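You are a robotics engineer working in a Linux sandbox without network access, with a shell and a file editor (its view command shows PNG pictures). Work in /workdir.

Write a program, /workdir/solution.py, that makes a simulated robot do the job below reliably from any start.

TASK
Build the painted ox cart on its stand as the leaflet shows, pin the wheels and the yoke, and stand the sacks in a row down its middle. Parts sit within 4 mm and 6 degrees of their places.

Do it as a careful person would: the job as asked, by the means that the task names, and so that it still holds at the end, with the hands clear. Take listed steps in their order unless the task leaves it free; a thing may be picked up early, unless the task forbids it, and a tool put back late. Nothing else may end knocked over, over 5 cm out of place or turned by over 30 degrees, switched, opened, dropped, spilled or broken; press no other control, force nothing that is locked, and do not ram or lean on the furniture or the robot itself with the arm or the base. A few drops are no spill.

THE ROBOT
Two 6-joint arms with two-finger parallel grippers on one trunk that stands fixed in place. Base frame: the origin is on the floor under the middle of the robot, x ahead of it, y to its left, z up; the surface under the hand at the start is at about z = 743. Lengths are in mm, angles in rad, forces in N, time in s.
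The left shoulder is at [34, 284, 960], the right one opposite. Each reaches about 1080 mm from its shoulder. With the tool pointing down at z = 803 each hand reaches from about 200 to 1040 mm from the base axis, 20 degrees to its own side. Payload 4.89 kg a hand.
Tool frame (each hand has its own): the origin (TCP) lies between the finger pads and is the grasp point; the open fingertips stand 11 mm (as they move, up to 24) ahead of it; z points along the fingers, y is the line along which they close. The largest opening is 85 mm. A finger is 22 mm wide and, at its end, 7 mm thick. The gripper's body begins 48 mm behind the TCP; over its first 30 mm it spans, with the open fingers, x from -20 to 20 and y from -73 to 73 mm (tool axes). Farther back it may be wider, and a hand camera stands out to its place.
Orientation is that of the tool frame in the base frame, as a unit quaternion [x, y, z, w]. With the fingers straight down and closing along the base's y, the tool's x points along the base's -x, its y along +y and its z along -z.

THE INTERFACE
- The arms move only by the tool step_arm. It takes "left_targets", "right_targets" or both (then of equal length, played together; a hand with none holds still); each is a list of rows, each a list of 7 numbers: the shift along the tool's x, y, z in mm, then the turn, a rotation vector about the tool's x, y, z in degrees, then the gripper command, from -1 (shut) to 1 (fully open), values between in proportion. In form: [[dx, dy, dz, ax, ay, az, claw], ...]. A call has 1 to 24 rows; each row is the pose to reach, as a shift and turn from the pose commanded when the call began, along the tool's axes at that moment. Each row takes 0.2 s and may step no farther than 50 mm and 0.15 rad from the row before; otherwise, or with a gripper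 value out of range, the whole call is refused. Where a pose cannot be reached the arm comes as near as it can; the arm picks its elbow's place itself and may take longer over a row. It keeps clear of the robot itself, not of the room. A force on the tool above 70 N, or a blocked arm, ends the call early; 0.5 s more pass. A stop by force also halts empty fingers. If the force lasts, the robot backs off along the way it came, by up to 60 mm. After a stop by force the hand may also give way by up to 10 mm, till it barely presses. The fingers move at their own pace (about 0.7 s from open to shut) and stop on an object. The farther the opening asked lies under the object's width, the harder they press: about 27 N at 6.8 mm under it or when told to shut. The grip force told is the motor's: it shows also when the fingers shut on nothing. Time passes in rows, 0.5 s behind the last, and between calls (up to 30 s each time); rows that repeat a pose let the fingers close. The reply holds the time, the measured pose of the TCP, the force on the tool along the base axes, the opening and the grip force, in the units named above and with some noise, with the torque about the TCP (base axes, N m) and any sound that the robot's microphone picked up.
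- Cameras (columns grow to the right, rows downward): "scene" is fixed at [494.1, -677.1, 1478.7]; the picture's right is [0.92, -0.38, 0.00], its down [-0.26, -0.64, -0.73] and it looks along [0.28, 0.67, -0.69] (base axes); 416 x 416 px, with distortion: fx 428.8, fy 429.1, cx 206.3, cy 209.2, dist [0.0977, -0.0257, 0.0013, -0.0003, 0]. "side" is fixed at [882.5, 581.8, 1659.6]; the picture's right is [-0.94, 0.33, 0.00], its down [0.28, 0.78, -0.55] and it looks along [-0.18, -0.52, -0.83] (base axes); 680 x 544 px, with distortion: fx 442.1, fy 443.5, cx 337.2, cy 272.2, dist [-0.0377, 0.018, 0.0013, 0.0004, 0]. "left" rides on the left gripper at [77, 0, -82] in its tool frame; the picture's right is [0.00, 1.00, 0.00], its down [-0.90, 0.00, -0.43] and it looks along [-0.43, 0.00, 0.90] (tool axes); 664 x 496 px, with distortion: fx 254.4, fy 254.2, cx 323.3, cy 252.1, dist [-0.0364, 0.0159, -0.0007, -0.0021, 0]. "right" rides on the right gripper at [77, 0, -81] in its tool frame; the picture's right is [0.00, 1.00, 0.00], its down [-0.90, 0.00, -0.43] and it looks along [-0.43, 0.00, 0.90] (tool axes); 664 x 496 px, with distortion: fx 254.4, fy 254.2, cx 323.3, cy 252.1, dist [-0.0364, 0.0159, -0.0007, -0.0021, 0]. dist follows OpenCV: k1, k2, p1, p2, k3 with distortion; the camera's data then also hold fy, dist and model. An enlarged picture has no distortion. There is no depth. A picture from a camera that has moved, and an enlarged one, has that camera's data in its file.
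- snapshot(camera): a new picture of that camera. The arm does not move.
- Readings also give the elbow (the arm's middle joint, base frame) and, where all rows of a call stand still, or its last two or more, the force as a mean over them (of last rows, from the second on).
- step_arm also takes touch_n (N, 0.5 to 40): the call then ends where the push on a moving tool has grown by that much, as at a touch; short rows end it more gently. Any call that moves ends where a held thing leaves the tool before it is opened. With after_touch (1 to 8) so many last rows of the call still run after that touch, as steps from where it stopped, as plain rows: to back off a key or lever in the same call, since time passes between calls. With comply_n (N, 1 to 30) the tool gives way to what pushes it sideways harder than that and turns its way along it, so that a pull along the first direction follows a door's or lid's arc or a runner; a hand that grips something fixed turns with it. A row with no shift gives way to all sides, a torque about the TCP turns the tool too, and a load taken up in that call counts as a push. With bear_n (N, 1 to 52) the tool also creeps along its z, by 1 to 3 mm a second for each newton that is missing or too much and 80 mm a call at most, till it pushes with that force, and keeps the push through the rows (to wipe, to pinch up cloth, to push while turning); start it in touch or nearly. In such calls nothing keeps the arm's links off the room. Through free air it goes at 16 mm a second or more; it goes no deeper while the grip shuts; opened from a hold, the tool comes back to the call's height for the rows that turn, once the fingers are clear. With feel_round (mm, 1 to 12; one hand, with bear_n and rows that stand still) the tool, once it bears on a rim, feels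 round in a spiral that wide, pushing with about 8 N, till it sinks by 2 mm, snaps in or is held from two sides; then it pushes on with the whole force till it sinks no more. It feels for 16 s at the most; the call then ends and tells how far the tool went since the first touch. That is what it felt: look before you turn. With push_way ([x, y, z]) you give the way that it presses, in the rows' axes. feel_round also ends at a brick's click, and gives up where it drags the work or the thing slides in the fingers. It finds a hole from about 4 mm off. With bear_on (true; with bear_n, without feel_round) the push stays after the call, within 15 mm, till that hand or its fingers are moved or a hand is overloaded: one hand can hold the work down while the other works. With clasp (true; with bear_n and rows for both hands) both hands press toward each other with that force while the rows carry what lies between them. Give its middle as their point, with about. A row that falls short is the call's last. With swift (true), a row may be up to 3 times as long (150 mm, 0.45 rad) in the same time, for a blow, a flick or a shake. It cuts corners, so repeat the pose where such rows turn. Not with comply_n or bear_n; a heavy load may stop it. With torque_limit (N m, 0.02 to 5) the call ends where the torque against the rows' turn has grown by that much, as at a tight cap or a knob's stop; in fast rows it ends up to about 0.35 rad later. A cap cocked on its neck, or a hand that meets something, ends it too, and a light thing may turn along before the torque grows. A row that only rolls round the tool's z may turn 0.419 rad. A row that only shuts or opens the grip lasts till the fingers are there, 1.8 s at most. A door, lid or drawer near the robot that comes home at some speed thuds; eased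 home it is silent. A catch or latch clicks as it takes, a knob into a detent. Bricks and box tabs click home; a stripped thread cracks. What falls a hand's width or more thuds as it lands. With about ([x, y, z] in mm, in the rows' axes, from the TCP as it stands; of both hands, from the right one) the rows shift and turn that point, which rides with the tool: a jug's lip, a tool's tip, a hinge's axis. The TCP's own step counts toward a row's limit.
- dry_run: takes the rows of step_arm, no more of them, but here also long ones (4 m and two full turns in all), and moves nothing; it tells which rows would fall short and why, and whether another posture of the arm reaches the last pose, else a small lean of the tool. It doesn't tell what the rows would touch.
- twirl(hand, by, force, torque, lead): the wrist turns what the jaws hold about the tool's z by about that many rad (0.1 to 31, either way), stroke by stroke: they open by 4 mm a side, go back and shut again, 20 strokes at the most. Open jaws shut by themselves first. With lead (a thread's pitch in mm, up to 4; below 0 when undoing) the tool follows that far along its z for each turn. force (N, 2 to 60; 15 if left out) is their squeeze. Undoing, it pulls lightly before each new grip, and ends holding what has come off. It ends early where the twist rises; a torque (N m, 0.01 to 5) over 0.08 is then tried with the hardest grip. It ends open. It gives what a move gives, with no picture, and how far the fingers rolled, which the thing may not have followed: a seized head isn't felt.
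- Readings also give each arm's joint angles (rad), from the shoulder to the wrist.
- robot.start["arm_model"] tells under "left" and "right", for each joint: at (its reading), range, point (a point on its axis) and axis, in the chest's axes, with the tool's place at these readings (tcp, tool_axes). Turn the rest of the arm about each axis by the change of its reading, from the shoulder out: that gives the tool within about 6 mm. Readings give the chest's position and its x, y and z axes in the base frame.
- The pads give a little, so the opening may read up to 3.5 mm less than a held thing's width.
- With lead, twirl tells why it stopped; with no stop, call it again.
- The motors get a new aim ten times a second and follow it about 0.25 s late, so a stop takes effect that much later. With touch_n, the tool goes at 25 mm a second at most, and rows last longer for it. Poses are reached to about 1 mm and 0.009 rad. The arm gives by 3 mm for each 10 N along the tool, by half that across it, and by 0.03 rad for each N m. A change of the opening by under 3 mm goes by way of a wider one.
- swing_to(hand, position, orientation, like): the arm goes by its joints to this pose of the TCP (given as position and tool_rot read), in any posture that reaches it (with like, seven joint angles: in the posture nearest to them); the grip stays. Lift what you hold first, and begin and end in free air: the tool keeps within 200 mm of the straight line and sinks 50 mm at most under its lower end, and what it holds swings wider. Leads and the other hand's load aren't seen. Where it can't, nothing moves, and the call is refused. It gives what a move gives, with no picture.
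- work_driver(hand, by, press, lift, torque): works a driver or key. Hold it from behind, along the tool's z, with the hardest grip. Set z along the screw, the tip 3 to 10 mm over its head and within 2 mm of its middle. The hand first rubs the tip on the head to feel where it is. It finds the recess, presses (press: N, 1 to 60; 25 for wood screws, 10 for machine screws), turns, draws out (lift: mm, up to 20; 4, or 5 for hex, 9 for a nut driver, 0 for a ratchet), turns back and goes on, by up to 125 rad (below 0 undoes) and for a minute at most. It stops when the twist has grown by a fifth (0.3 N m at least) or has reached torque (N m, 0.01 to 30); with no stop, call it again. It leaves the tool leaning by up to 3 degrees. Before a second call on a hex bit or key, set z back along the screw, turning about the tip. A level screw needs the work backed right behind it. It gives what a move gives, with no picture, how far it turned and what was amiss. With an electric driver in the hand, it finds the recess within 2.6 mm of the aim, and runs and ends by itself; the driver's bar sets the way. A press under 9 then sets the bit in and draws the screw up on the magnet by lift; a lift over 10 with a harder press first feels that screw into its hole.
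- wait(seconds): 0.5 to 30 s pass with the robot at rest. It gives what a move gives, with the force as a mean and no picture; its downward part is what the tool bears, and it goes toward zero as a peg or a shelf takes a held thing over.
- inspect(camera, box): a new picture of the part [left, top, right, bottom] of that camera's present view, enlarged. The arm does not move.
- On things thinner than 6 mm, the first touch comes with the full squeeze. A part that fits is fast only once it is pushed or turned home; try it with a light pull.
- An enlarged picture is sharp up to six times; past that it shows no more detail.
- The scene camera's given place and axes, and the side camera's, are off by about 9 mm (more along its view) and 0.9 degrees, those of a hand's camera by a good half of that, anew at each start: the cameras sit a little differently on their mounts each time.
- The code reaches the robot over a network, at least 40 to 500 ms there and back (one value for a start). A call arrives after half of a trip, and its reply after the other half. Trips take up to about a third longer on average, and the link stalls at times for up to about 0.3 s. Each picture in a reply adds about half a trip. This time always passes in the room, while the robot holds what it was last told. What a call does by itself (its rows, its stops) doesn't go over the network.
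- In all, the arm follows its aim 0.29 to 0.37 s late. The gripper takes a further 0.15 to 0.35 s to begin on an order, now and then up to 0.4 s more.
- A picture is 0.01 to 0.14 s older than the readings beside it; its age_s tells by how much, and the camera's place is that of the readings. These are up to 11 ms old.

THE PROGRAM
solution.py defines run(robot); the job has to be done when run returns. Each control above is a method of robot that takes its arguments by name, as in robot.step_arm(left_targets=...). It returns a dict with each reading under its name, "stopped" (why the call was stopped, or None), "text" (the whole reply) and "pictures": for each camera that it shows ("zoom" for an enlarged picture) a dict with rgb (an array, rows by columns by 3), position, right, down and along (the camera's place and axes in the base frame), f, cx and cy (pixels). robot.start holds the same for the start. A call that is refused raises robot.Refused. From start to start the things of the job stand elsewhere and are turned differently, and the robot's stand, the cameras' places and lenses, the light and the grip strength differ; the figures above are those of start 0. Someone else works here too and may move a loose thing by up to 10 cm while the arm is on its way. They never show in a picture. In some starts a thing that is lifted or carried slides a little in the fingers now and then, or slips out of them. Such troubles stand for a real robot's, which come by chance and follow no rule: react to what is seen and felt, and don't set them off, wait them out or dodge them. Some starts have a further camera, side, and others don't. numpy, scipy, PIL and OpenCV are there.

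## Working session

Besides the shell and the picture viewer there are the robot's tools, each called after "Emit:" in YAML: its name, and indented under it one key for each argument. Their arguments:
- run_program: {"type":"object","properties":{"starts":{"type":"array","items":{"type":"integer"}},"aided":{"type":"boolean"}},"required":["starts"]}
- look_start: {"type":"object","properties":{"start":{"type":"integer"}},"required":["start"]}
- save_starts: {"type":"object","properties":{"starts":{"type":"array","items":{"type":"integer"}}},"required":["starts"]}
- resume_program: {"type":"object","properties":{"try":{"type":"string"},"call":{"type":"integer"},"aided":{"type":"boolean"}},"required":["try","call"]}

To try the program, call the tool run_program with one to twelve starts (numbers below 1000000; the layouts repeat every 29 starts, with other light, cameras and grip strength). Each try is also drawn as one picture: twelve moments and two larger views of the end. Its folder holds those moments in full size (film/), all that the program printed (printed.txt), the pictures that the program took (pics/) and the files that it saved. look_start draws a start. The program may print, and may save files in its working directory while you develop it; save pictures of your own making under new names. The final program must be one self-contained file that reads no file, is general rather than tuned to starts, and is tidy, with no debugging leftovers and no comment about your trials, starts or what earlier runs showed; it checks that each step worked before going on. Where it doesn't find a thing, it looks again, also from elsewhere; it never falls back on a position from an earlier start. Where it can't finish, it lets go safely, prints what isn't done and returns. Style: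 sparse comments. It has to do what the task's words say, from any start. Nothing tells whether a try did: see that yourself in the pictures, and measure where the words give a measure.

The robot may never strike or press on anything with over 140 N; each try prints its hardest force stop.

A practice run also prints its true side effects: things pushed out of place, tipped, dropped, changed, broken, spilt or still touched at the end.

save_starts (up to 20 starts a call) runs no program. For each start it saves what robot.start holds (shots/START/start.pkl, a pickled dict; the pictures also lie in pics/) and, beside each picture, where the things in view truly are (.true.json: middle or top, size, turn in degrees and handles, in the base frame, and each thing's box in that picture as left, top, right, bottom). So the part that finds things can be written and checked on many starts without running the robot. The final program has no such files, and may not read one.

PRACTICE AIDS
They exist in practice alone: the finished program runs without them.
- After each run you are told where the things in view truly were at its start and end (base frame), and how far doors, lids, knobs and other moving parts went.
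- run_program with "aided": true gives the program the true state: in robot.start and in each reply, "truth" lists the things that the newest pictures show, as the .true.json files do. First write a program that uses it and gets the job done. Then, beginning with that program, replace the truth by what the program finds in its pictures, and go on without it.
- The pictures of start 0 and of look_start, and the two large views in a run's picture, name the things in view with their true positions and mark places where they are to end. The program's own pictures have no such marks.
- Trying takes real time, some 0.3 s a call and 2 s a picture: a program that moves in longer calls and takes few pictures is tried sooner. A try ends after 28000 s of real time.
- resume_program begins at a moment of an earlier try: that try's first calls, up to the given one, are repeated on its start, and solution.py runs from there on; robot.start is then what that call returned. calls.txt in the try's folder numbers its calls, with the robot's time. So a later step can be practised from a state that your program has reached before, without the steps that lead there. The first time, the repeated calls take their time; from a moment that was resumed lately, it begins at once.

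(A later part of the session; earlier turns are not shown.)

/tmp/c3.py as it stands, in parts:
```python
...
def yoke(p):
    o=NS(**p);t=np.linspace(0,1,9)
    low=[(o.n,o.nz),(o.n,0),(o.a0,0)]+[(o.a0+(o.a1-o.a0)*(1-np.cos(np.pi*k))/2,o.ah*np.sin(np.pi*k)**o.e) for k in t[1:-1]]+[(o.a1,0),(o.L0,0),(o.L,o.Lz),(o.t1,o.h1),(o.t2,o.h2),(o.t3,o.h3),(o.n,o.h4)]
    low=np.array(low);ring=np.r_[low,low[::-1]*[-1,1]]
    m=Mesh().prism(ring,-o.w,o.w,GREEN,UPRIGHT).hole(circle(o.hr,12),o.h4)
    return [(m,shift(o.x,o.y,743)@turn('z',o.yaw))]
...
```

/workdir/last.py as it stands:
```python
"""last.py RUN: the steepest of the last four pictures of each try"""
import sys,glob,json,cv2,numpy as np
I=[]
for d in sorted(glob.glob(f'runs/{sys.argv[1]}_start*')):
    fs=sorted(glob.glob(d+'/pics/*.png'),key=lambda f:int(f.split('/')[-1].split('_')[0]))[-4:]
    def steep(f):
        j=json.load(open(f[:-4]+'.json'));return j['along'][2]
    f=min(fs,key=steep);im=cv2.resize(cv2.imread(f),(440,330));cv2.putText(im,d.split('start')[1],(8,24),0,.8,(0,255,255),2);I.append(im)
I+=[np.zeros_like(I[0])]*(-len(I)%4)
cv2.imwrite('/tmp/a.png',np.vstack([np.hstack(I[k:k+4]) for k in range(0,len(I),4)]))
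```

View /tmp/a.png

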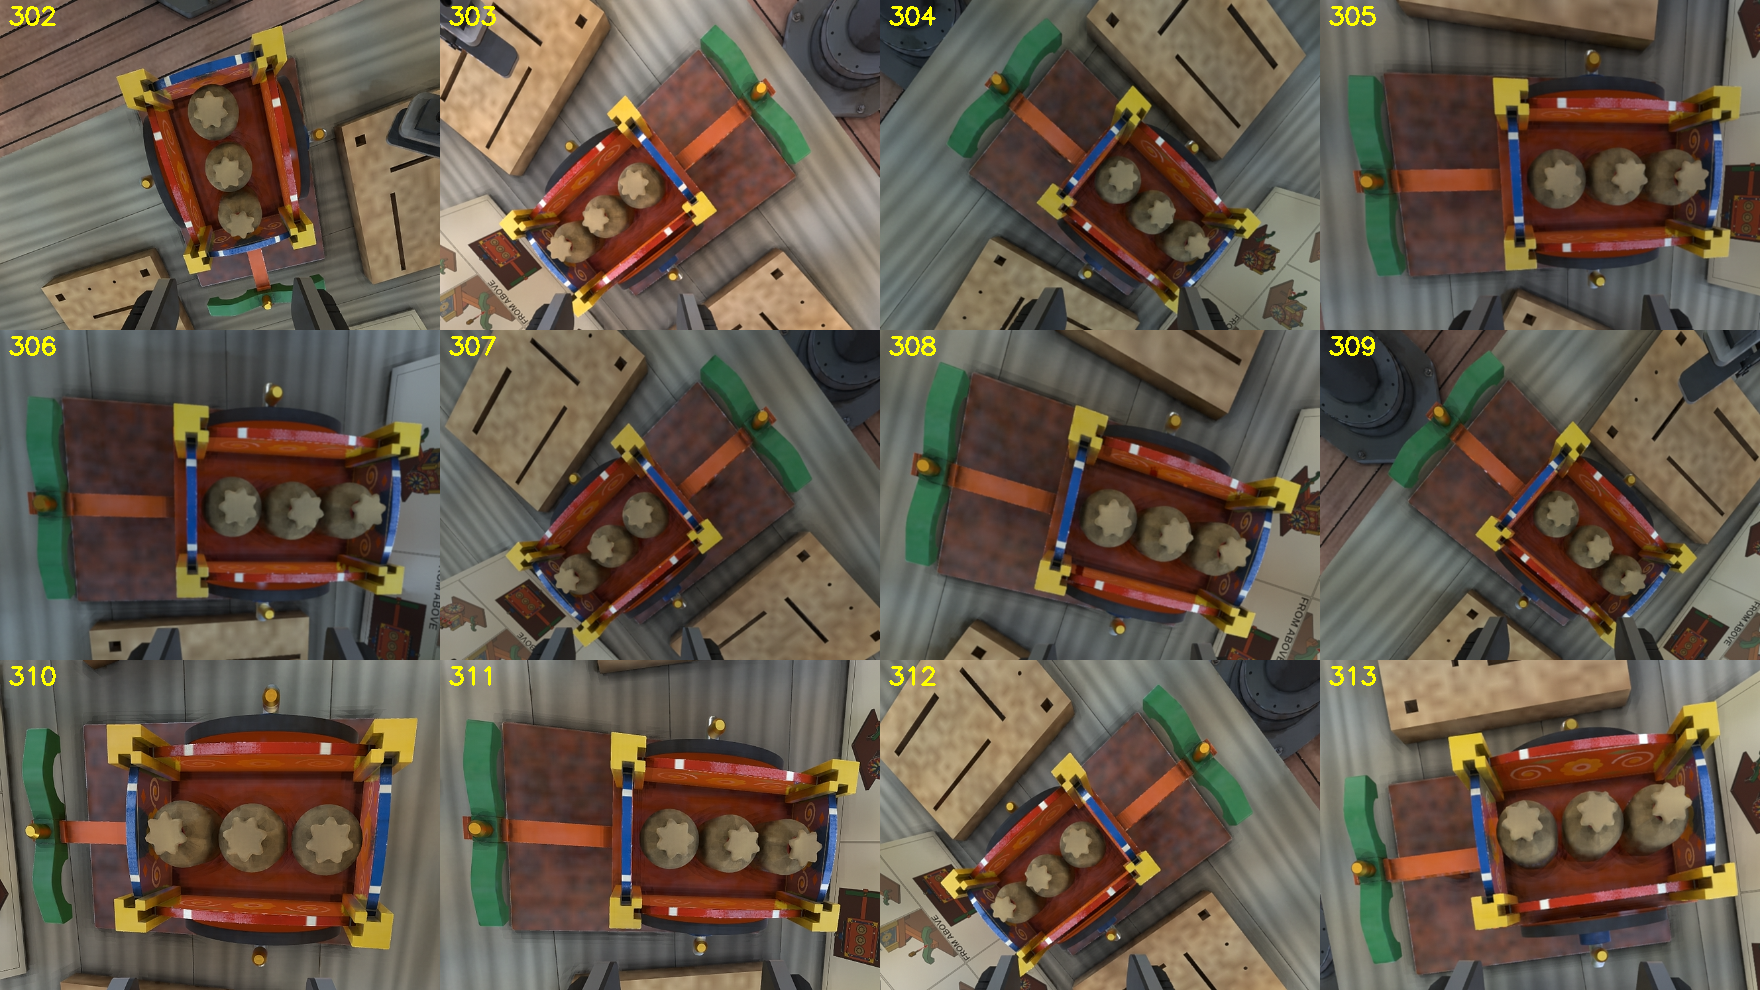

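Emit:
run_program:
  starts: [314,315,316,317,318,1021,2504,3777,4310,5128,6093,7456]

```text
start 314: the program ran to its end; ended at 1057 s after 516 calls; force stops 0; side effects: none; picture: runs/024_start314/film.png
truly, at the start (base frame, mm): cart stand middle [815.0, 78.0, 803.0], turned -91.0 degrees; painted wheel middle [821.0, 403.0, 816.0], turned 8.0 degrees; brass pin middle [573.0, 396.0, 749.0], turned 125.0 degrees; cart side middle [832.0, 301.0, 791.0], turned 7.0 degrees; cart gate middle [730.0, 333.0, 794.0], turned -83.0 degrees; painted wheel middle [871.0, -268.0, 816.0], turned 166.0 degrees; brass pin middle [632.0, -106.0, 749.0], turned 4.0 degrees; cart side middle [893.0, -168.0, 791.0], turned -13.0 degrees; cart gate middle [788.0, -189.0, 794.0], turned -103.0 degrees; grooved stake middle [669.0, 401.0, 801.0], turned -83.0 degrees; grooved stake middle [687.0, 252.0, 801.0], turned -83.0 degrees; grooved stake middle [754.0, -104.0, 801.0], turned 77.0 degrees; grooved stake middle [720.0, -250.0, 801.0], turned 77.0 degrees; ox yoke middle [579.0, 127.0, 756.0], turned -81.0 degrees; brass pin middle [574.0, 261.0, 749.0], turned -42.0 degrees; little coffee sack middle [568.0, -46.0, 784.0], turned 73.0 degrees
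truly, at the end (base frame, mm): cart stand middle [773.0, 79.0, 803.0], turned -91.0 degrees; painted wheel middle [829.0, 153.0, 827.0], turned 0.0 degrees; brass pin middle [830.0, 174.0, 829.0], turned 1.0 degrees; cart side middle [829.0, 125.0, 893.0], turned -1.0 degrees; cart gate middle [898.0, 76.0, 896.0], turned 90.0 degrees; painted wheel middle [827.0, 3.0, 827.0], turned 179.0 degrees; brass pin middle [648.0, 81.0, 848.0], turned -175.0 degrees; cart side middle [827.0, 30.0, 893.0], turned -1.0 degrees; cart gate middle [758.0, 79.0, 896.0], turned 89.0 degrees; grooved stake middle [759.0, 127.0, 889.0], turned -91.0 degrees; grooved stake middle [899.0, 125.0, 889.0], turned 179.0 degrees; grooved stake middle [757.0, 31.0, 889.0], turned -1.0 degrees; grooved stake middle [898.0, 29.0, 889.0], turned 89.0 degrees; ox yoke middle [648.0, 80.0, 848.0], turned -91.0 degrees; brass pin middle [827.0, -18.0, 829.0], turned 165.0 degrees; little coffee sack middle [870.0, 78.0, 904.0], turned 98.0 degrees
The cart is built, pinned and loaded.

start 315: the program ran to its end; ended at 1190 s after 577 calls; force stops 0; side effects: none; picture: runs/024_start315/film.png
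truly, at the start (base frame, mm): cart stand middle [796.0, -57.0, 803.0], turned -92.0 degrees; painted wheel middle [832.0, 262.0, 816.0], turned 1.0 degrees; brass pin middle [816.0, 94.0, 749.0], turned 85.0 degrees; cart side middle [830.0, 160.0, 791.0], turned 0.0 degrees; cart gate middle [732.0, 205.0, 794.0], turned -90.0 degrees; painted wheel middle [873.0, -375.0, 816.0], turned 180.0 degrees; brass pin middle [721.0, -340.0, 770.0], turned -90.0 degrees; cart side middle [871.0, -272.0, 791.0], turned 0.0 degrees; cart gate middle [773.0, -318.0, 794.0], turned -90.0 degrees; grooved stake middle [680.0, 280.0, 801.0], turned -90.0 degrees; grooved stake middle [680.0, 130.0, 801.0], turned -90.0 degrees; grooved stake middle [721.0, -243.0, 801.0], turned 90.0 degrees; grooved stake middle [721.0, -393.0, 801.0], turned 90.0 degrees; ox yoke middle [577.0, 139.0, 756.0], turned 79.0 degrees; brass pin middle [811.0, 357.0, 749.0], turned 175.0 degrees; little coffee sack middle [620.0, -209.0, 784.0], turned 177.0 degrees
truly, at the end (base frame, mm): cart stand middle [796.0, -57.0, 803.0], turned -92.0 degrees; painted wheel middle [855.0, 16.0, 827.0], turned -2.0 degrees; brass pin middle [847.0, -155.0, 829.0], turned 163.0 degrees; cart side middle [853.0, -11.0, 893.0], turned -2.0 degrees; cart gate middle [921.0, -62.0, 896.0], turned -92.0 degrees; painted wheel middle [848.0, -134.0, 827.0], turned 0.0 degrees; brass pin middle [671.0, -51.0, 848.0], turned -28.0 degrees; cart side middle [849.0, -107.0, 893.0], turned -2.0 degrees; cart gate middle [781.0, -56.0, 896.0], turned 88.0 degrees; grooved stake middle [783.0, -8.0, 889.0], turned -92.0 degrees; grooved stake middle [923.0, -14.0, 889.0], turned 177.0 degrees; grooved stake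 middle [779.0, -104.0, 889.0], turned -3.0 degrees; grooved stake middle [919.0, -110.0, 889.0], turned 87.0 degrees; ox yoke middle [671.0, -51.0, 848.0], turned 88.0 degrees; brass pin middle [855.0, 36.0, 829.0], turned 12.0 degrees; little coffee sack middle [893.0, -61.0, 904.0], turned 161.0 degrees
Trying again: left arm: stopped in row 4 (left hand): the held thing left the tool; the commanded pose is now the measured one.
Trying again: the grip on the pin is wrong.
The cart is built, pinned and loaded.

start 316: the program ran to its end; ended at 1170 s after 537 calls; force stops 0; side effects: none; picture: runs/024_start316/film.png
truly, at the start (base frame, mm): cart stand middle [833.0, 115.0, 803.0], turned -93.0 degrees; painted wheel middle [814.0, 415.0, 816.0], turned 6.0 degrees; brass pin middle [624.0, 186.0, 749.0], turned 33.0 degrees; cart side middle [821.0, 312.0, 791.0], turned 5.0 degrees; cart gate middle [720.0, 349.0, 794.0], turned -85.0 degrees; painted wheel middle [880.0, -185.0, 816.0], turned -147.0 degrees; brass pin middle [540.0, -121.0, 749.0], turned 116.0 degrees; cart side middle [823.0, -100.0, 791.0], turned 33.0 degrees; cart gate middle [766.0, -192.0, 794.0], turned -57.0 degrees; grooved stake middle [661.0, 419.0, 801.0], turned -85.0 degrees; grooved stake middle [674.0, 269.0, 801.0], turned -85.0 degrees; grooved stake middle [681.0, -158.0, 801.0], turned 123.0 degrees; grooved stake middle [764.0, -283.0, 801.0], turned 123.0 degrees; ox yoke middle [588.0, 441.0, 756.0], turned -86.0 degrees; brass pin middle [716.0, 544.0, 749.0], turned 63.0 degrees; little coffee sack middle [570.0, -51.0, 784.0], turned 89.0 degrees
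truly, at the end (base frame, mm): cart stand middle [793.0, 117.0, 803.0], turned -93.0 degrees; painted wheel middle [851.0, 190.0, 827.0], turned -2.0 degrees; brass pin middle [843.0, 19.0, 829.0], turned -168.0 degrees; cart side middle [850.0, 163.0, 893.0], turned -3.0 degrees; cart gate middle [777.0, 118.0, 896.0], turned 87.0 degrees; painted wheel middle [844.0, 40.0, 827.0], turned 178.0 degrees; brass pin middle [668.0, 123.0, 848.0], turned -167.0 degrees; cart side middle [845.0, 67.0, 893.0], turned -3.0 degrees; cart gate middle [917.0, 112.0, 896.0], turned -93.0 degrees; grooved stake middle [780.0, 166.0, 889.0], turned -93.0 degrees; grooved stake middle [775.0, 70.0, 889.0], turned -2.0 degrees; grooved stake middle [915.0, 64.0, 889.0], turned 87.0 degrees; grooved stake middle [920.0, 159.0, 889.0], turned 177.0 degrees; ox yoke middle [668.0, 123.0, 848.0], turned 87.0 degrees; brass pin middle [852.0, 210.0, 829.0], turned -1.0 degrees; little coffee sack middle [805.0, 117.0, 904.0], turned 131.0 degrees
The cart is built, pinned and loaded.

start 317: the program ran to its end; ended at 1207 s after 529 calls; force stops 0; side effects: none; picture: runs/024_start317/film.png
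truly, at the start (base frame, mm): cart stand middle [784.0, 27.0, 803.0], turned -89.0 degrees; painted wheel middle [832.0, 312.0, 816.0], turned 1.0 degrees; brass pin middle [590.0, 188.0, 749.0], turned -31.0 degrees; cart side middle [830.0, 210.0, 791.0], turned 0.0 degrees; cart gate middle [732.0, 255.0, 794.0], turned -90.0 degrees; painted wheel middle [823.0, -259.0, 816.0], turned 179.0 degrees; brass pin middle [671.0, -223.0, 770.0], turned -90.0 degrees; cart side middle [822.0, -157.0, 791.0], turned 0.0 degrees; cart gate middle [724.0, -201.0, 794.0], turned -90.0 degrees; grooved stake middle [680.0, 330.0, 801.0], turned -90.0 degrees; grooved stake middle [680.0, 180.0, 801.0], turned -90.0 degrees; grooved stake middle [672.0, -126.0, 801.0], turned 90.0 degrees; grooved stake middle [671.0, -276.0, 801.0], turned 90.0 degrees; ox yoke middle [623.0, 338.0, 756.0], turned -95.0 degrees; brass pin middle [922.0, 183.0, 749.0], turned -150.0 degrees; little coffee sack middle [556.0, 21.0, 784.0], turned 74.0 degrees
truly, at the end (base frame, mm): cart stand middle [784.0, 27.0, 803.0], turned -89.0 degrees; painted wheel middle [837.0, 103.0, 827.0], turned 2.0 degrees; brass pin middle [842.0, -68.0, 829.0], turned -176.0 degrees; cart side middle [838.0, 76.0, 893.0], turned 1.0 degrees; cart gate middle [769.0, 26.0, 896.0], turned -89.0 degrees; painted wheel middle [841.0, -47.0, 827.0], turned -178.0 degrees; brass pin middle [659.0, 24.0, 848.0], turned -59.0 degrees; cart side middle [841.0, -20.0, 893.0], turned 2.0 degrees; cart gate middle [909.0, 30.0, 896.0], turned -89.0 degrees; grooved stake middle [908.0, 78.0, 889.0], turned -179.0 degrees; grooved stake middle [768.0, 75.0, 889.0], turned -89.0 degrees; grooved stake middle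 [770.0, -22.0, 889.0], turned 2.0 degrees; grooved stake middle [911.0, -18.0, 889.0], turned 91.0 degrees; ox yoke middle [659.0, 24.0, 848.0], turned 91.0 degrees; brass pin middle [837.0, 124.0, 829.0], turned -14.0 degrees; little coffee sack middle [796.0, 27.0, 904.0], turned 99.0 degrees
Trying again: the grip on the pin is wrong.
The cart is built, pinned and loaded.

start 318: the program ran to its end; ended at 1025 s after 502 calls; force stops 0; side effects: none; picture: runs/024_start318/film.png
truly, at the start (base frame, mm): cart stand middle [737.0, -39.0, 803.0], turned -88.0 degrees; painted wheel middle [844.0, 260.0, 816.0], turned 0.0 degrees; brass pin middle [603.0, 140.0, 749.0], turned -26.0 degrees; cart side middle [842.0, 157.0, 791.0], turned 0.0 degrees; cart gate middle [744.0, 203.0, 794.0], turned -90.0 degrees; painted wheel middle [840.0, -357.0, 816.0], turned 178.0 degrees; brass pin middle [690.0, -318.0, 770.0], turned -91.0 degrees; cart side middle [841.0, -255.0, 791.0], turned -1.0 degrees; cart gate middle [742.0, -297.0, 794.0], turned -91.0 degrees; grooved stake middle [692.0, 278.0, 801.0], turned -90.0 degrees; grooved stake middle [692.0, 128.0, 801.0], turned -90.0 degrees; grooved stake middle [692.0, -221.0, 801.0], turned 89.0 degrees; grooved stake middle [689.0, -371.0, 801.0], turned 89.0 degrees; ox yoke middle [782.0, 427.0, 756.0], turned -153.0 degrees; brass pin middle [925.0, -93.0, 749.0], turned 39.0 degrees; little coffee sack middle [585.0, -206.0, 784.0], turned -118.0 degrees
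truly, at the end (base frame, mm): cart stand middle [737.0, -39.0, 803.0], turned -88.0 degrees; painted wheel middle [789.0, 38.0, 827.0], turned -178.0 degrees; brass pin middle [796.0, -133.0, 829.0], turned -179.0 degrees; cart side middle [790.0, 10.0, 893.0], turned 2.0 degrees; cart gate middle [722.0, -40.0, 896.0], turned -88.0 degrees; painted wheel middle [795.0, -112.0, 827.0], turned -179.0 degrees; brass pin middle [612.0, -44.0, 848.0], turned -43.0 degrees; cart side middle [794.0, -85.0, 893.0], turned 2.0 degrees; cart gate middle [863.0, -34.0, 896.0], turned 92.0 degrees; grooved stake middle [720.0, 8.0, 889.0], turned -88.0 degrees; grooved stake middle [724.0, -88.0, 889.0], turned 3.0 degrees; grooved stake middle [861.0, 13.0, 889.0], turned -178.0 degrees; grooved stake middle [864.0, -82.0, 889.0], turned 92.0 degrees; ox yoke middle [613.0, -45.0, 848.0], turned 92.0 degrees; brass pin middle [789.0, 59.0, 829.0], turned 49.0 degrees; little coffee sack middle [793.0, -37.0, 904.0], turned -145.0 degrees
Trying again: right arm: stopped in row 1 (right hand): the held thing left the tool; the commanded pose is now the measured one.
The cart is built, pinned and loaded.

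start 1021: the program ran to its end; ended at 1324 s after 571 calls; force stops 0; side effects: none; picture: runs/024_start1021/film.png
truly, at the start (base frame, mm): cart stand middle [750.0, 110.0, 803.0], turned -90.0 degrees; painted wheel middle [832.0, 412.0, 816.0], turned 1.0 degrees; brass pin middle [699.0, 492.0, 749.0], turned 123.0 degrees; cart side middle [830.0, 310.0, 791.0], turned 0.0 degrees; cart gate middle [732.0, 355.0, 794.0], turned -90.0 degrees; painted wheel middle [875.0, -212.0, 816.0], turned 179.0 degrees; brass pin middle [724.0, -174.0, 770.0], turned -91.0 degrees; cart side middle [875.0, -109.0, 791.0], turned -1.0 degrees; cart gate middle [777.0, -153.0, 794.0], turned -91.0 degrees; grooved stake middle [680.0, 430.0, 801.0], turned -90.0 degrees; grooved stake middle [680.0, 280.0, 801.0], turned -90.0 degrees; grooved stake middle [726.0, -77.0, 801.0], turned 89.0 degrees; grooved stake middle [723.0, -227.0, 801.0], turned 89.0 degrees; ox yoke middle [594.0, 403.0, 756.0], turned -106.0 degrees; brass pin middle [718.0, 242.0, 749.0], turned 75.0 degrees; little coffee sack middle [544.0, 159.0, 784.0], turned 111.0 degrees
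truly, at the end (base frame, mm): cart stand middle [750.0, 110.0, 803.0], turned -90.0 degrees; painted wheel middle [805.0, 185.0, 827.0], turned 174.0 degrees; brass pin middle [805.0, 14.0, 829.0], turned -15.0 degrees; cart side middle [806.0, 158.0, 893.0], turned 0.0 degrees; cart gate middle [735.0, 110.0, 896.0], turned 90.0 degrees; painted wheel middle [805.0, 35.0, 827.0], turned 178.0 degrees; brass pin middle [625.0, 110.0, 848.0], turned -15.0 degrees; cart side middle [806.0, 62.0, 893.0], turned 0.0 degrees; cart gate middle [875.0, 109.0, 896.0], turned -89.0 degrees; grooved stake middle [875.0, 158.0, 889.0], turned -180.0 degrees; grooved stake middle [735.0, 158.0, 889.0], turned -90.0 degrees; grooved stake middle [875.0, 62.0, 889.0], turned 90.0 degrees; grooved stake middle [735.0, 62.0, 889.0], turned 0.0 degrees; ox yoke middle [625.0, 109.0, 848.0], turned 90.0 degrees; brass pin middle [805.0, 206.0, 829.0], turned -16.0 degrees; little coffee sack middle [762.0, 111.0, 904.0], turned 137.0 degrees
Trying again: the stake is not where it was.
Trying again: the stake does not sit right.
The cart is built, pinned and loaded.

start 2504: the program ran to its end; ended at 1984 s after 843 calls; force stops 0; side effects: none; picture: runs/024_start2504/film.png
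truly, at the start (base frame, mm): cart stand middle [745.0, 91.0, 803.0], turned -88.0 degrees; painted wheel middle [835.0, 387.0, 816.0], turned 0.0 degrees; brass pin middle [804.0, 463.0, 749.0], turned 142.0 degrees; cart side middle [833.0, 284.0, 791.0], turned 0.0 degrees; cart gate middle [735.0, 329.0, 794.0], turned -90.0 degrees; painted wheel middle [821.0, -247.0, 816.0], turned 169.0 degrees; brass pin middle [678.0, -185.0, 770.0], turned -100.0 degrees; cart side middle [838.0, -145.0, 791.0], turned -10.0 degrees; cart gate middle [734.0, -172.0, 794.0], turned -100.0 degrees; grooved stake middle [683.0, 405.0, 801.0], turned -90.0 degrees; grooved stake middle [683.0, 255.0, 801.0], turned -90.0 degrees; grooved stake middle [696.0, -89.0, 801.0], turned 80.0 degrees; grooved stake middle [669.0, -237.0, 801.0], turned 80.0 degrees; ox yoke middle [681.0, 561.0, 756.0], turned -165.0 degrees; brass pin middle [582.0, 277.0, 749.0], turned 180.0 degrees; little coffee sack middle [546.0, 55.0, 784.0], turned 49.0 degrees
truly, at the end (base frame, mm): cart stand middle [792.0, 62.0, 803.0], turned -88.0 degrees; painted wheel middle [844.0, 140.0, 827.0], turned 2.0 degrees; brass pin middle [843.0, 160.0, 829.0], turned 12.0 degrees; cart side middle [845.0, 112.0, 893.0], turned 2.0 degrees; cart gate middle [777.0, 62.0, 896.0], turned 92.0 degrees; painted wheel middle [850.0, -10.0, 827.0], turned 4.0 degrees; brass pin middle [668.0, 57.0, 848.0], turned -59.0 degrees; cart side middle [849.0, 17.0, 893.0], turned 2.0 degrees; cart gate middle [917.0, 67.0, 896.0], turned -87.0 degrees; grooved stake middle [779.0, 14.0, 889.0], turned 2.0 degrees; grooved stake middle [915.0, 115.0, 889.0], turned -177.0 degrees; grooved stake middle [919.0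, 20.0, 889.0], turned 92.0 degrees; grooved stake middle [775.0, 109.0, 889.0], turned -88.0 degrees; ox yoke middle [668.0, 57.0, 848.0], turned 92.0 degrees; brass pin middle [851.0, -31.0, 829.0], turned 124.0 degrees; little coffee sack middle [804.0, 63.0, 904.0], turned 82.0 degrees
Trying again: the stand is not where it was.
Trying again: right arm: stopped in row 19 (right hand): the held thing left the tool; the commanded pose is now the measured one.
Trying again: the hand met something on its way to the stake.
Trying again: left arm: stopped in row 8 (left hand): the held thing left the tool; the commanded pose is now the measured one.
The cart is built, pinned and loaded.

start 3777: the program ran to its end; ended at 1075 s after 513 calls; force stops 0; side effects: none; picture: runs/024_start3777/film.png
truly, at the start (base frame, mm): cart stand middle [796.0, 52.0, 803.0], turned -87.0 degrees; painted wheel middle [835.0, 383.0, 816.0], turned -3.0 degrees; brass pin middle [606.0, 3.0, 749.0], turned -87.0 degrees; cart side middle [827.0, 281.0, 791.0], turned -4.0 degrees; cart gate middle [732.0, 332.0, 794.0], turned -94.0 degrees; painted wheel middle [894.0, -253.0, 816.0], turned -172.0 degrees; brass pin middle [739.0, -240.0, 770.0], turned -82.0 degrees; cart side middle [878.0, -152.0, 791.0], turned 8.0 degrees; cart gate middle [788.0, -210.0, 794.0], turned -82.0 degrees; grooved stake middle [684.0, 410.0, 801.0], turned -94.0 degrees; grooved stake middle [675.0, 260.0, 801.0], turned -94.0 degrees; grooved stake middle [725.0, -144.0, 801.0], turned 98.0 degrees; grooved stake middle [747.0, -292.0, 801.0], turned 98.0 degrees; ox yoke middle [588.0, 423.0, 756.0], turned 105.0 degrees; brass pin middle [872.0, 196.0, 749.0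], turned 75.0 degrees; little coffee sack middle [596.0, -117.0, 784.0], turned 17.0 degrees
truly, at the end (base frame, mm): cart stand middle [796.0, 52.0, 803.0], turned -87.0 degrees; painted wheel middle [846.0, 130.0, 827.0], turned 4.0 degrees; brass pin middle [856.0, -40.0, 829.0], turned -153.0 degrees; cart side middle [848.0, 103.0, 893.0], turned 3.0 degrees; cart gate middle [921.0, 60.0, 896.0], turned 94.0 degrees; painted wheel middle [855.0, -20.0, 827.0], turned -176.0 degrees; brass pin middle [671.0, 44.0, 848.0], turned 4.0 degrees; cart side middle [854.0, 8.0, 893.0], turned 4.0 degrees; cart gate middle [781.0, 51.0, 896.0], turned 94.0 degrees; grooved stake middle [918.0, 107.0, 889.0], turned -176.0 degrees; grooved stake middle [778.0, 99.0, 889.0], turned -86.0 degrees; grooved stake middle [924.0, 12.0, 889.0], turned 93.0 degrees; grooved stake middle [784.0, 3.0, 889.0], turned 3.0 degrees; ox yoke middle [671.0, 44.0, 848.0], turned 94.0 degrees; brass pin middle [845.0, 151.0, 829.0], turned 11.0 degrees; little coffee sack middle [851.0, 55.0, 904.0], turned 64.0 degrees
The cart is built, pinned and loaded.

start 4310: the program ran to its end; ended at 1116 s after 534 calls; force stops 0; side effects: none; picture: runs/024_start4310/film.png
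truly, at the start (base frame, mm): cart stand middle [833.0, -40.0, 803.0], turned -85.0 degrees; painted wheel middle [845.0, 289.0, 816.0], turned -3.0 degrees; brass pin middle [598.0, 1.0, 749.0], turned 177.0 degrees; cart side middle [838.0, 187.0, 791.0], turned -3.0 degrees; cart gate middle [743.0, 238.0, 794.0], turned -93.0 degrees; painted wheel middle [831.0, -383.0, 816.0], turned 160.0 degrees; brass pin middle [700.0, -299.0, 770.0], turned -110.0 degrees; cart side middle [864.0, -286.0, 791.0], turned -20.0 degrees; cart gate middle [757.0, -296.0, 794.0], turned -110.0 degrees; grooved stake middle [695.0, 316.0, 801.0], turned -93.0 degrees; grooved stake middle [686.0, 166.0, 801.0], turned -93.0 degrees; grooved stake middle [733.0, -207.0, 801.0], turned 70.0 degrees; grooved stake middle [682.0, -349.0, 801.0], turned 70.0 degrees; ox yoke middle [586.0, 307.0, 756.0], turned 110.0 degrees; brass pin middle [563.0, -123.0, 749.0], turned 75.0 degrees; little coffee sack middle [631.0, -73.0, 784.0], turned -132.0 degrees
truly, at the end (base frame, mm): cart stand middle [796.0, -25.0, 803.0], turned -86.0 degrees; painted wheel middle [846.0, 54.0, 827.0], turned -177.0 degrees; brass pin middle [845.0, 75.0, 829.0], turned 3.0 degrees; cart side middle [848.0, 27.0, 893.0], turned 3.0 degrees; cart gate middle [921.0, -17.0, 896.0], turned 94.0 degrees; painted wheel middle [856.0, -96.0, 827.0], turned -177.0 degrees; brass pin middle [857.0, -117.0, 829.0], turned -26.0 degrees; cart side middle [854.0, -69.0, 893.0], turned 4.0 degrees; cart gate middle [780.0, -26.0, 896.0], turned -86.0 degrees; grooved stake middle [778.0, 22.0, 889.0], turned -86.0 degrees; grooved stake middle [918.0, 31.0, 889.0], turned -176.0 degrees; grooved stake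 middle [784.0, -74.0, 889.0], turned 4.0 degrees; grooved stake middle [924.0, -64.0, 889.0], turned 94.0 degrees; ox yoke middle [671.0, -32.0, 848.0], turned 94.0 degrees; brass pin middle [672.0, -32.0, 848.0], turned 22.0 degrees; little coffee sack middle [893.0, -18.0, 904.0], turned -153.0 degrees
Trying again: the yoke is not seen in the hand.
Trying again: the yoke is not seen in the hand.
The cart is built, pinned and loaded.

start 5128: the program ran to its end; ended at 1424 s after 652 calls; force stops 0; side effects: none; picture: runs/024_start5128/film.png
truly, at the start (base frame, mm): cart stand middle [815.0, 78.0, 803.0], turned -91.0 degrees; painted wheel middle [821.0, 403.0, 816.0], turned 8.0 degrees; brass pin middle [573.0, 396.0, 749.0], turned 125.0 degrees; cart side middle [832.0, 301.0, 791.0], turned 7.0 degrees; cart gate middle [730.0, 333.0, 794.0], turned -83.0 degrees; painted wheel middle [871.0, -268.0, 816.0], turned 166.0 degrees; brass pin middle [632.0, -106.0, 749.0], turned 4.0 degrees; cart side middle [893.0, -168.0, 791.0], turned -13.0 degrees; cart gate middle [788.0, -189.0, 794.0], turned -103.0 degrees; grooved stake middle [669.0, 401.0, 801.0], turned -83.0 degrees; grooved stake middle [687.0, 252.0, 801.0], turned -83.0 degrees; grooved stake middle [754.0, -104.0, 801.0], turned 77.0 degrees; grooved stake middle [720.0, -250.0, 801.0], turned 77.0 degrees; ox yoke middle [579.0, 127.0, 756.0], turned -81.0 degrees; brass pin middle [574.0, 261.0, 749.0], turned -42.0 degrees; little coffee sack middle [568.0, -46.0, 784.0], turned 73.0 degrees
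truly, at the end (base frame, mm): cart stand middle [773.0, 82.0, 803.0], turned -91.0 degrees; painted wheel middle [829.0, 156.0, 827.0], turned 0.0 degrees; brass pin middle [830.0, 177.0, 829.0], turned -14.0 degrees; cart side middle [828.0, 128.0, 893.0], turned -1.0 degrees; cart gate middle [898.0, 80.0, 896.0], turned 90.0 degrees; painted wheel middle [828.0, 6.0, 827.0], turned 2.0 degrees; brass pin middle [827.0, -15.0, 829.0], turned -163.0 degrees; cart side middle [828.0, 33.0, 893.0], turned 0.0 degrees; cart gate middle [758.0, 81.0, 896.0], turned 89.0 degrees; grooved stake middle [759.0, 129.0, 889.0], turned -91.0 degrees; grooved stake middle [899.0, 128.0, 889.0], turned 180.0 degrees; grooved stake middle [758.0, 34.0, 889.0], turned 0.0 degrees; grooved stake middle [898.0, 32.0, 889.0], turned 89.0 degrees; ox yoke middle [648.0, 83.0, 848.0], turned -90.0 degrees; brass pin middle [649.0, 83.0, 848.0], turned -138.0 degrees; little coffee sack middle [786.0, 81.0, 904.0], turned 87.0 degrees
Trying again: right arm: stopped in row 17 (right hand): the held thing left the tool; the commanded pose is now the measured one.
The cart is built, pinned and loaded.

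start 6093: the program ran to its end; ended at 1184 s after 543 calls; force stops 0; side effects: none; picture: runs/024_start6093/film.png
truly, at the start (base frame, mm): cart stand middle [785.0, -46.0, 803.0], turned -92.0 degrees; painted wheel middle [831.0, 277.0, 816.0], turned 0.0 degrees; brass pin middle [821.0, 101.0, 749.0], turned 93.0 degrees; cart side middle [829.0, 175.0, 791.0], turned 0.0 degrees; cart gate middle [731.0, 221.0, 794.0], turned -90.0 degrees; painted wheel middle [858.0, -370.0, 816.0], turned 174.0 degrees; brass pin middle [710.0, -322.0, 770.0], turned -95.0 degrees; cart side middle [865.0, -268.0, 791.0], turned -5.0 degrees; cart gate middle [764.0, -304.0, 794.0], turned -95.0 degrees; grooved stake middle [680.0, 296.0, 801.0], turned -90.0 degrees; grooved stake middle [679.0, 146.0, 801.0], turned -90.0 degrees; grooved stake middle [719.0, -225.0, 801.0], turned 85.0 degrees; grooved stake middle [705.0, -374.0, 801.0], turned 85.0 degrees; ox yoke middle [591.0, 126.0, 756.0], turned 82.0 degrees; brass pin middle [923.0, 179.0, 749.0], turned 177.0 degrees; little coffee sack middle [587.0, -47.0, 784.0], turned 72.0 degrees
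truly, at the end (base frame, mm): cart stand middle [785.0, -46.0, 803.0], turned -92.0 degrees; painted wheel middle [842.0, 27.0, 827.0], turned 178.0 degrees; brass pin middle [660.0, -42.0, 848.0], turned -78.0 degrees; cart side middle [842.0, 0.0, 893.0], turned -2.0 degrees; cart gate middle [769.0, -46.0, 896.0], turned 88.0 degrees; painted wheel middle [837.0, -123.0, 827.0], turned -2.0 degrees; brass pin middle [836.0, -145.0, 829.0], turned 160.0 degrees; cart side middle [838.0, -96.0, 893.0], turned -2.0 degrees; cart gate middle [910.0, -50.0, 896.0], turned 87.0 degrees; grooved stake middle [772.0, 2.0, 889.0], turned -93.0 degrees; grooved stake middle [912.0, -3.0, 889.0], turned 178.0 degrees; grooved stake middle [768.0, -93.0, 889.0], turned -2.0 degrees; grooved stake middle [908.0, -99.0, 889.0], turned 87.0 degrees; ox yoke middle [660.0, -41.0, 848.0], turned 88.0 degrees; brass pin middle [843.0, 47.0, 829.0], turned 15.0 degrees; little coffee sack middle [840.0, -49.0, 904.0], turned 52.0 degrees
Trying again: the hand met something on its way to the pin.
Trying again: left arm: stopped in row 20 (left hand): the held thing left the tool; the commanded pose is now the measured one.
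The cart is built, pinned and loaded.

start 7456: the program ran to its end; ended at 1357 s after 566 calls; force stops 0; side effects: none; picture: runs/024_start7456/film.png
truly, at the start (base frame, mm): cart stand middle [785.0, -46.0, 803.0], turned -92.0 degrees; painted wheel middle [831.0, 277.0, 816.0], turned 0.0 degrees; brass pin middle [821.0, 102.0, 749.0], turned 93.0 degrees; cart side middle [829.0, 175.0, 791.0], turned 0.0 degrees; cart gate middle [731.0, 221.0, 794.0], turned -90.0 degrees; painted wheel middle [858.0, -370.0, 816.0], turned 174.0 degrees; brass pin middle [710.0, -321.0, 770.0], turned -95.0 degrees; cart side middle [866.0, -268.0, 791.0], turned -5.0 degrees; cart gate middle [764.0, -304.0, 794.0], turned -95.0 degrees; grooved stake middle [680.0, 296.0, 801.0], turned -90.0 degrees; grooved stake middle [679.0, 146.0, 801.0], turned -90.0 degrees; grooved stake middle [719.0, -225.0, 801.0], turned 85.0 degrees; grooved stake middle [706.0, -374.0, 801.0], turned 85.0 degrees; ox yoke middle [591.0, 126.0, 756.0], turned 82.0 degrees; brass pin middle [923.0, 179.0, 749.0], turned 177.0 degrees; little coffee sack middle [587.0, -47.0, 784.0], turned 72.0 degrees
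truly, at the end (base frame, mm): cart stand middle [785.0, -46.0, 803.0], turned -92.0 degrees; painted wheel middle [843.0, 27.0, 827.0], turned -3.0 degrees; brass pin middle [659.0, -42.0, 848.0], turned 42.0 degrees; cart side middle [841.0, -1.0, 893.0], turned -2.0 degrees; cart gate middle [770.0, -46.0, 896.0], turned 88.0 degrees; painted wheel middle [837.0, -123.0, 827.0], turned 177.0 degrees; brass pin middle [836.0, -144.0, 829.0], turned 155.0 degrees; cart side middle [838.0, -96.0, 893.0], turned -2.0 degrees; cart gate middle [910.0, -51.0, 896.0], turned 88.0 degrees; grooved stake middle [772.0, 2.0, 889.0], turned -92.0 degrees; grooved stake middle [912.0, -3.0, 889.0], turned 178.0 degrees; grooved stake middle [768.0, -93.0, 889.0], turned -2.0 degrees; grooved stake middle [908.0, -99.0, 889.0], turned 88.0 degrees; ox yoke middle [660.0, -41.0, 848.0], turned 88.0 degrees; brass pin middle [843.0, 47.0, 829.0], turned -17.0 degrees; little coffee sack middle [882.0, -50.0, 904.0], turned 47.0 degrees
Trying again: left arm: stopped in row 6 (left hand): the held thing left the tool; the commanded pose is now the measured one.
Trying again: the pin is not where it was.
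Trying again: left arm: stopped in row 20 (left hand): the held thing left the tool; the commanded pose is now the measured one.
The cart is built, pinned and loaded.
```

```bash
cd /workdir && ./py last.py 024; cmp solution.py final_022.py && cmp solution.py runs/024_start314/solution.py && echo same; ls runs/024_start2504 runs/024_start2504/film; grep -l "truly" -r runs/024_start2504 | head; cat runs/02[234]_start*/printed.txt | sed -E 's/(left|right) arm: stopped in row [0-9]+ \((left|right) hand\): //; s/; the commanded.*//' | sort | uniq -c | sort -rn; grep -l "left the tool" runs/02[234]_start*/printed.txt | wc -l
```

```text
same
runs/024_start2504:
calls.txt
film
film.png
pics
printed.txt
solution.py

runs/024_start2504/film:
00_0s.png
01_40s.png
02_127s.png
03_191s.png
04_321s.png
05_442s.png
06_693s.png
07_968s.png
08_1195s.png
09_1401s.png
10_1742s.png
11_1984s.png
     36 The cart is built, pinned and loaded.
     13 Trying again: the held thing left the tool
      5 Trying again: the grip on the pin is wrong.
      2 Trying again: the yoke is not seen in the hand.
      2 Trying again: the stand is not where it was.
      2 Trying again: the sack is not where it was.
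      2 Trying again: the pin is not where it was.
      1 Trying again: the yoke met something on its way.
      1 Trying again: the stake is not where it was.
      1 Trying again: the stake does not sit right.
      1 Trying again: the sack is stuck.
      1 Trying again: the pin cannot be put there as it is held.
      1 Trying again: the hand met something on its way to the stake.
      1 Trying again: the hand met something on its way to the pin.
      1 Trying again: the gate cannot be put there as it is held.
10
```

View /tmp/a.png

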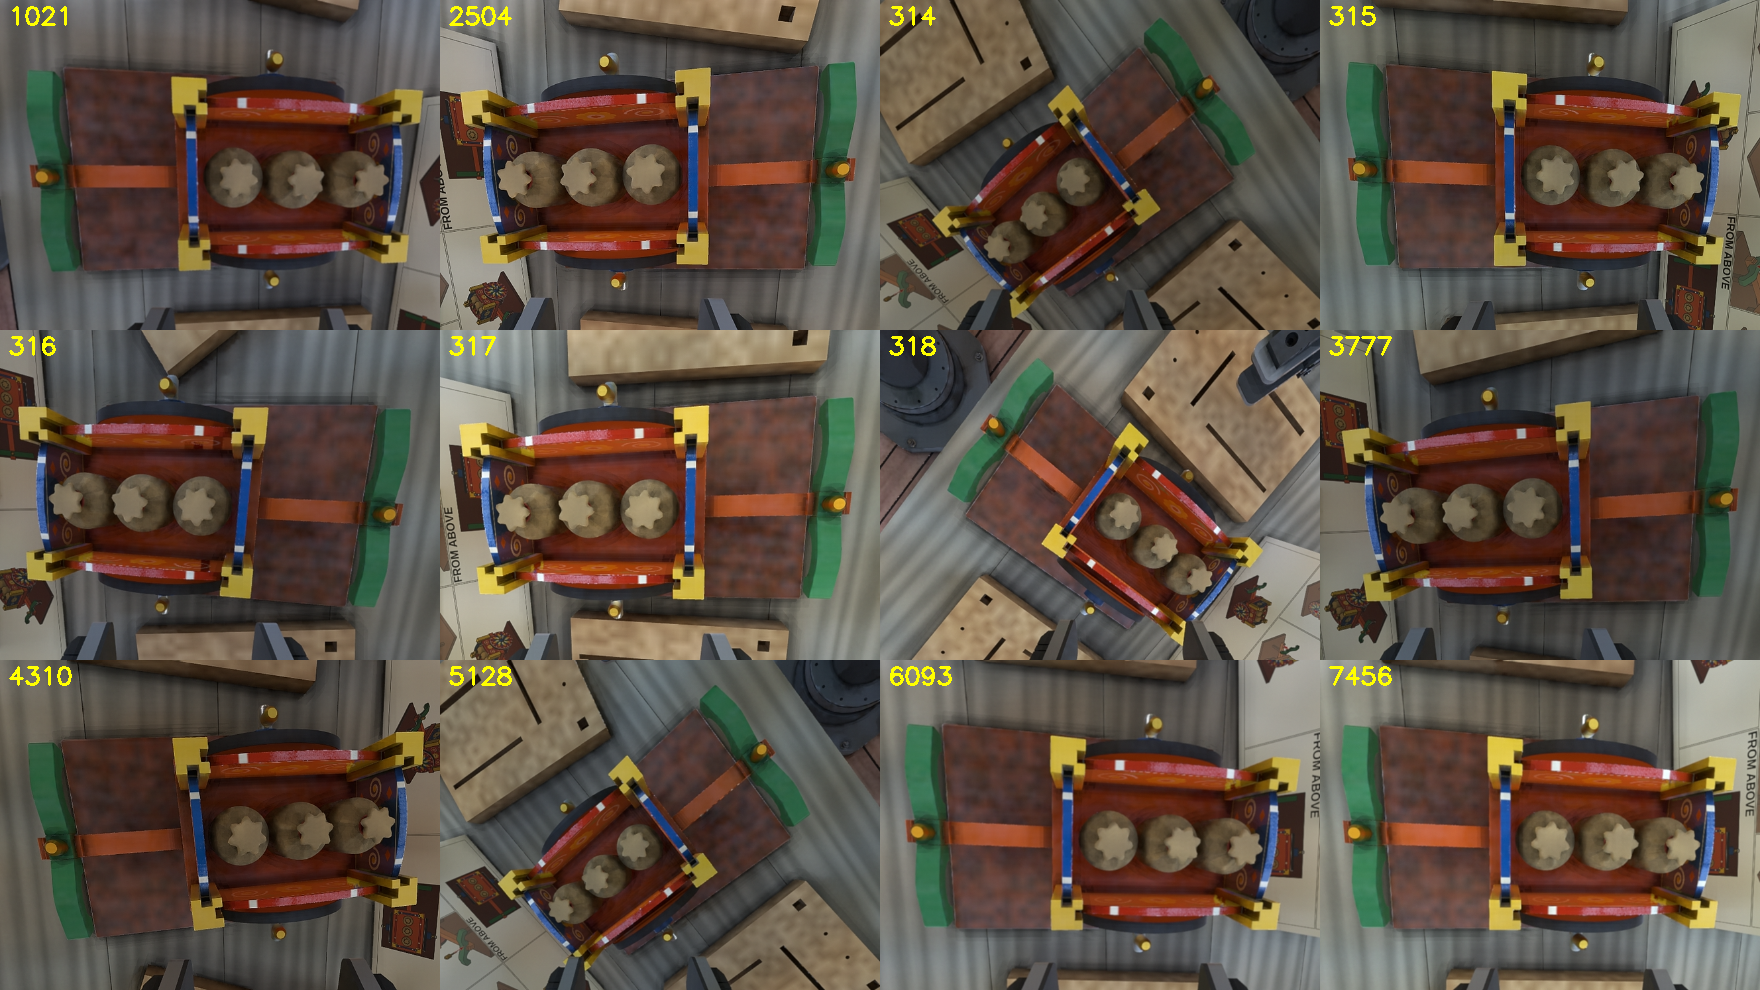

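View /workdir/runs/024_start2504/film.png

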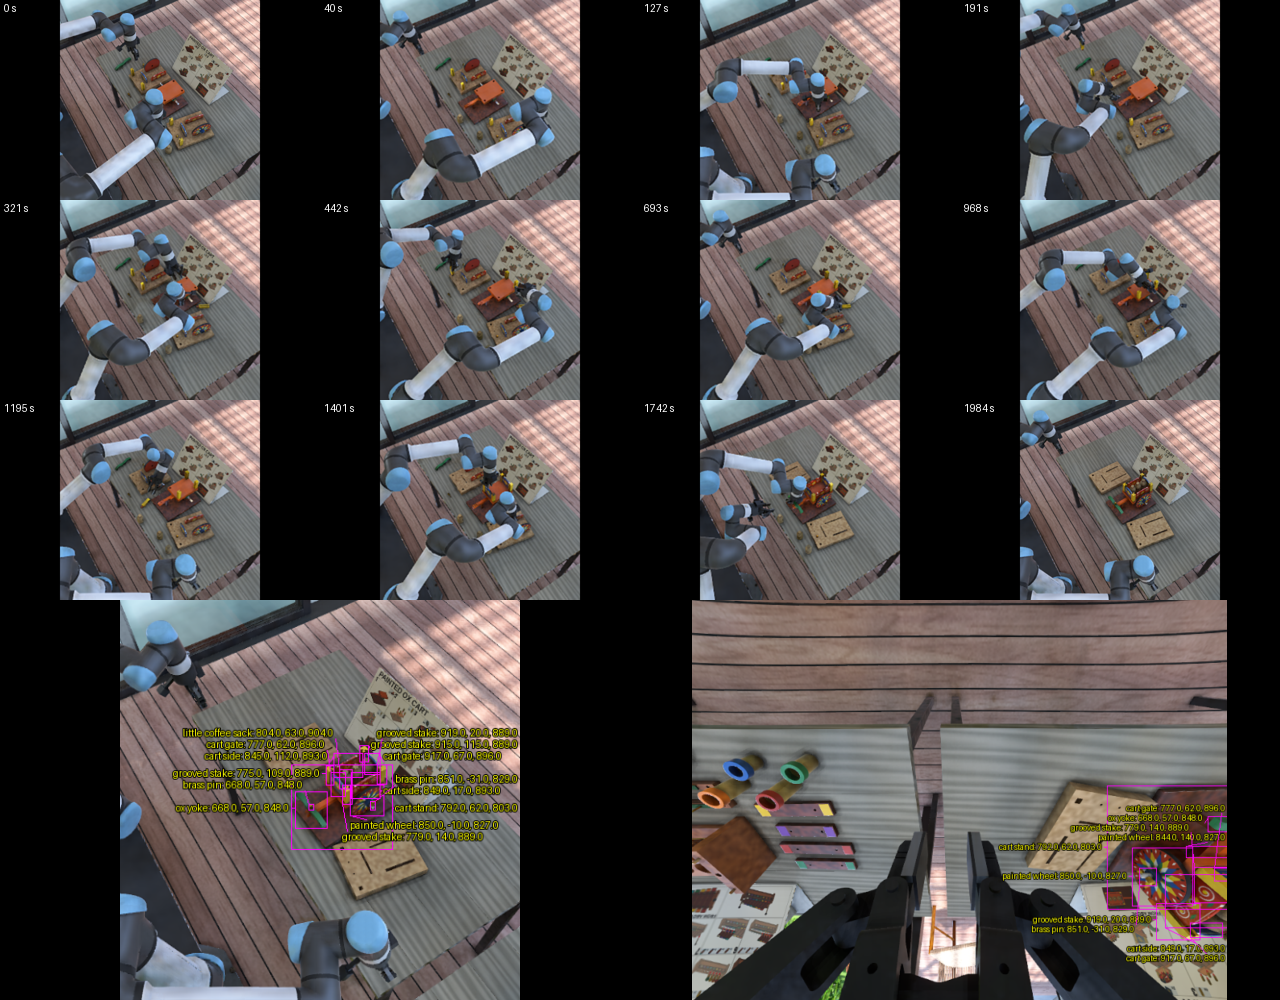

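```bash
cd /workdir && cat > /tmp/chk.py <<'EOF'
import numpy as np
# start: stand x y yaw | wheels | pins | sides(+yaw) | gates(+yaw) | stakes(+yaw) | yoke(+yaw) | sack
D={
314:"773 79 -91|829 153 827 3|830 174 648 81 827 -18|829 125 -1 827 30 -1|898 76 90 758 79 89|759 127 -91 899 125 179 757 31 -1 898 29 89|648 80 -91|870 78",
315:"796 -57 -92|855 16 848 -134|847 -155 671 -51 855 36|853 -11 -2 849 -107 -2|921 -62 -92 781 -56 88|783 -8 -92 923 -14 177 779 -104 -3 919 -110 87|671 -51 88|893 -61",
316:"793 117 -93|851 190 844 40|843 19 668 123 852 210|850 163 -3 845 67 -3|777 118 87 917 112 -93|780 166 -93 775 70 -2 915 64 87 920 159 177|668 123 87|805 117",
317:"784 27 -89|837 103 841 -47|842 -68 659 24 837 124|838 76 1 841 -20 2|769 26 -89 909 30 -89|908 78 -179 768 75 -89 770 -22 2 911 -18 91|659 24 91|796 27",
318:"737 -39 -88|789 38 795 -112|796 -133 612 -44 789 59|790 10 2 794 -85 2|722 -40 -88 863 -34 92|720 8 -88 724 -88 3 861 13 -178 864 -82 92|613 -45 92|793 -37",
1021:"750 110 -90|805 185 805 35|805 14 625 110 805 206|806 158 0 806 62 0|735 110 90 875 109 -89|875 158 -180 735 158 -90 875 62 90 735 62 0|625 109 90|762 111",
2504:"792 62 -88|844 140 850 -10|843 160 668 57 851 -31|845 112 2 849 17 2|777 62 92 917 67 -87|779 14 2 915 115 -177 919 20 92 775 109 -88|668 57 92|804 63",
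3777:"796 52 -87|846 130 855 -20|856 -40 671 44 845 151|848 103 3 854 8 4|921 60 94 781 51 94|918 107 -176 778 99 -86 924 12 93 784 3 3|671 44 94|851 55",
4310:"796 -25 -86|846 54 856 -96|845 75 857 -117 672 -32|848 27 3 854 -69 4|921 -17 94 780 -26 -86|778 22 -86 918 31 -176 784 -74 4 924 -64 94|671 -32 94|893 -18",
5128:"773 82 -91|829 156 828 6|830 177 827 -15 649 83|828 128 -1 828 33 0|898 80 90 758 81 89|759 129 -91 899 128 180 758 34 0 898 32 89|648 83 -90|786 81",
6093:"785 -46 -92|842 27 837 -123|660 -42 836 -145 843 47|842 0 -2 838 -96 -2|769 -46 88 910 -50 87|772 2 -93 912 -3 178 768 -93 -2 908 -99 87|660 -41 88|840 -49",
7456:"785 -46 -92|843 27 837 -123|659 -42 836 -144 843 47|841 -1 -2 838 -96 -2|770 -46 88 910 -51 88|772 2 -92 912 -3 178 768 -93 -2 908 -99 88|660 -41 88|882 -50"}
S=[[(0,75,0),(0,-75,0)],[(0,96,0),(0,-96,0),(-180,0,0)],[(0,48,0),(0,-48,0)],[(70,0,90),(-70,0,90)],[(-70,-48,0),(70,-48,90),(70,48,180),(-70,48,270)],[(-180,0,90)],[(42.5,0,0),(0,0,0),(-42.5,0,0)]]
for k,s in D.items():
    g=[np.array(p.split(),float) for p in s.split('|')];a=g[0][2]+90;c,n=np.cos(np.radians(a)),np.sin(np.radians(a));R=np.array([[c,-n],[n,c]]);o=g[0][:2]+R@(55,0);e=[];r=[]
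    for v,seats,w,m in zip(g[1:],S,(2,2,3,3,3,3,2),(0,0,180,180,360,180,0)):
        for p in v.reshape(-1,w):
            l=(p[:2]-o)@R;t=min(seats,key=lambda t:np.hypot(*(l-t[:2])));e.append(np.hypot(*(l-t[:2])))
            if m: r.append(abs((p[2]-a-t[2]+m/2)%m-m/2))
    print(k,len(e),f'worst {max(e):.1f} mm, {max(r):.0f} deg')
EOF
./py /tmp/chk.py; grep -nE "open\(|pickle|import os|truth|start[0-9]|#" solution.py | grep -v "# ------" | cut -c1-170; grep -n "print(" solution.py; wc -l solution.py
```

```text
314 15 worst 1.2 mm, 1 deg
315 15 worst 1.6 mm, 1 deg
316 15 worst 1.8 mm, 1 deg
317 15 worst 1.4 mm, 1 deg
318 15 worst 1.9 mm, 1 deg
1021 15 worst 1.1 mm, 1 deg
2504 15 worst 1.7 mm, 1 deg
3777 15 worst 1.5 mm, 1 deg
4310 15 worst 1.9 mm, 1 deg
5128 15 worst 1.5 mm, 1 deg
6093 15 worst 1.3 mm, 1 deg
7456 15 worst 1.2 mm, 0 deg
171:        # Fans over a hollow outline cancel by their winding.
180:# hue from, hue to, least saturation, most saturation, least brightness
184:# per cent of red and green in a colour at its palest and at its fullest, and their scatter
359:# The cart's frame lies on the middle of the bed, with x away from the tongue. A part's z is the way
360:# in which it comes out of its place on the cart.
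632:        # A wheel that lies on its hub is scooped up by the rim.
2624:                print(f'Trying again: {mishap}.')
2667:                print(f'Trouble: {mishap}.')
2675:        print(f'Stopped: {trouble}.')
2679:        print('Not done:', ', '.join(undone) or 'the whole cart')
2681:        print('The cart is built, pinned and loaded.')
2681 solution.py
```

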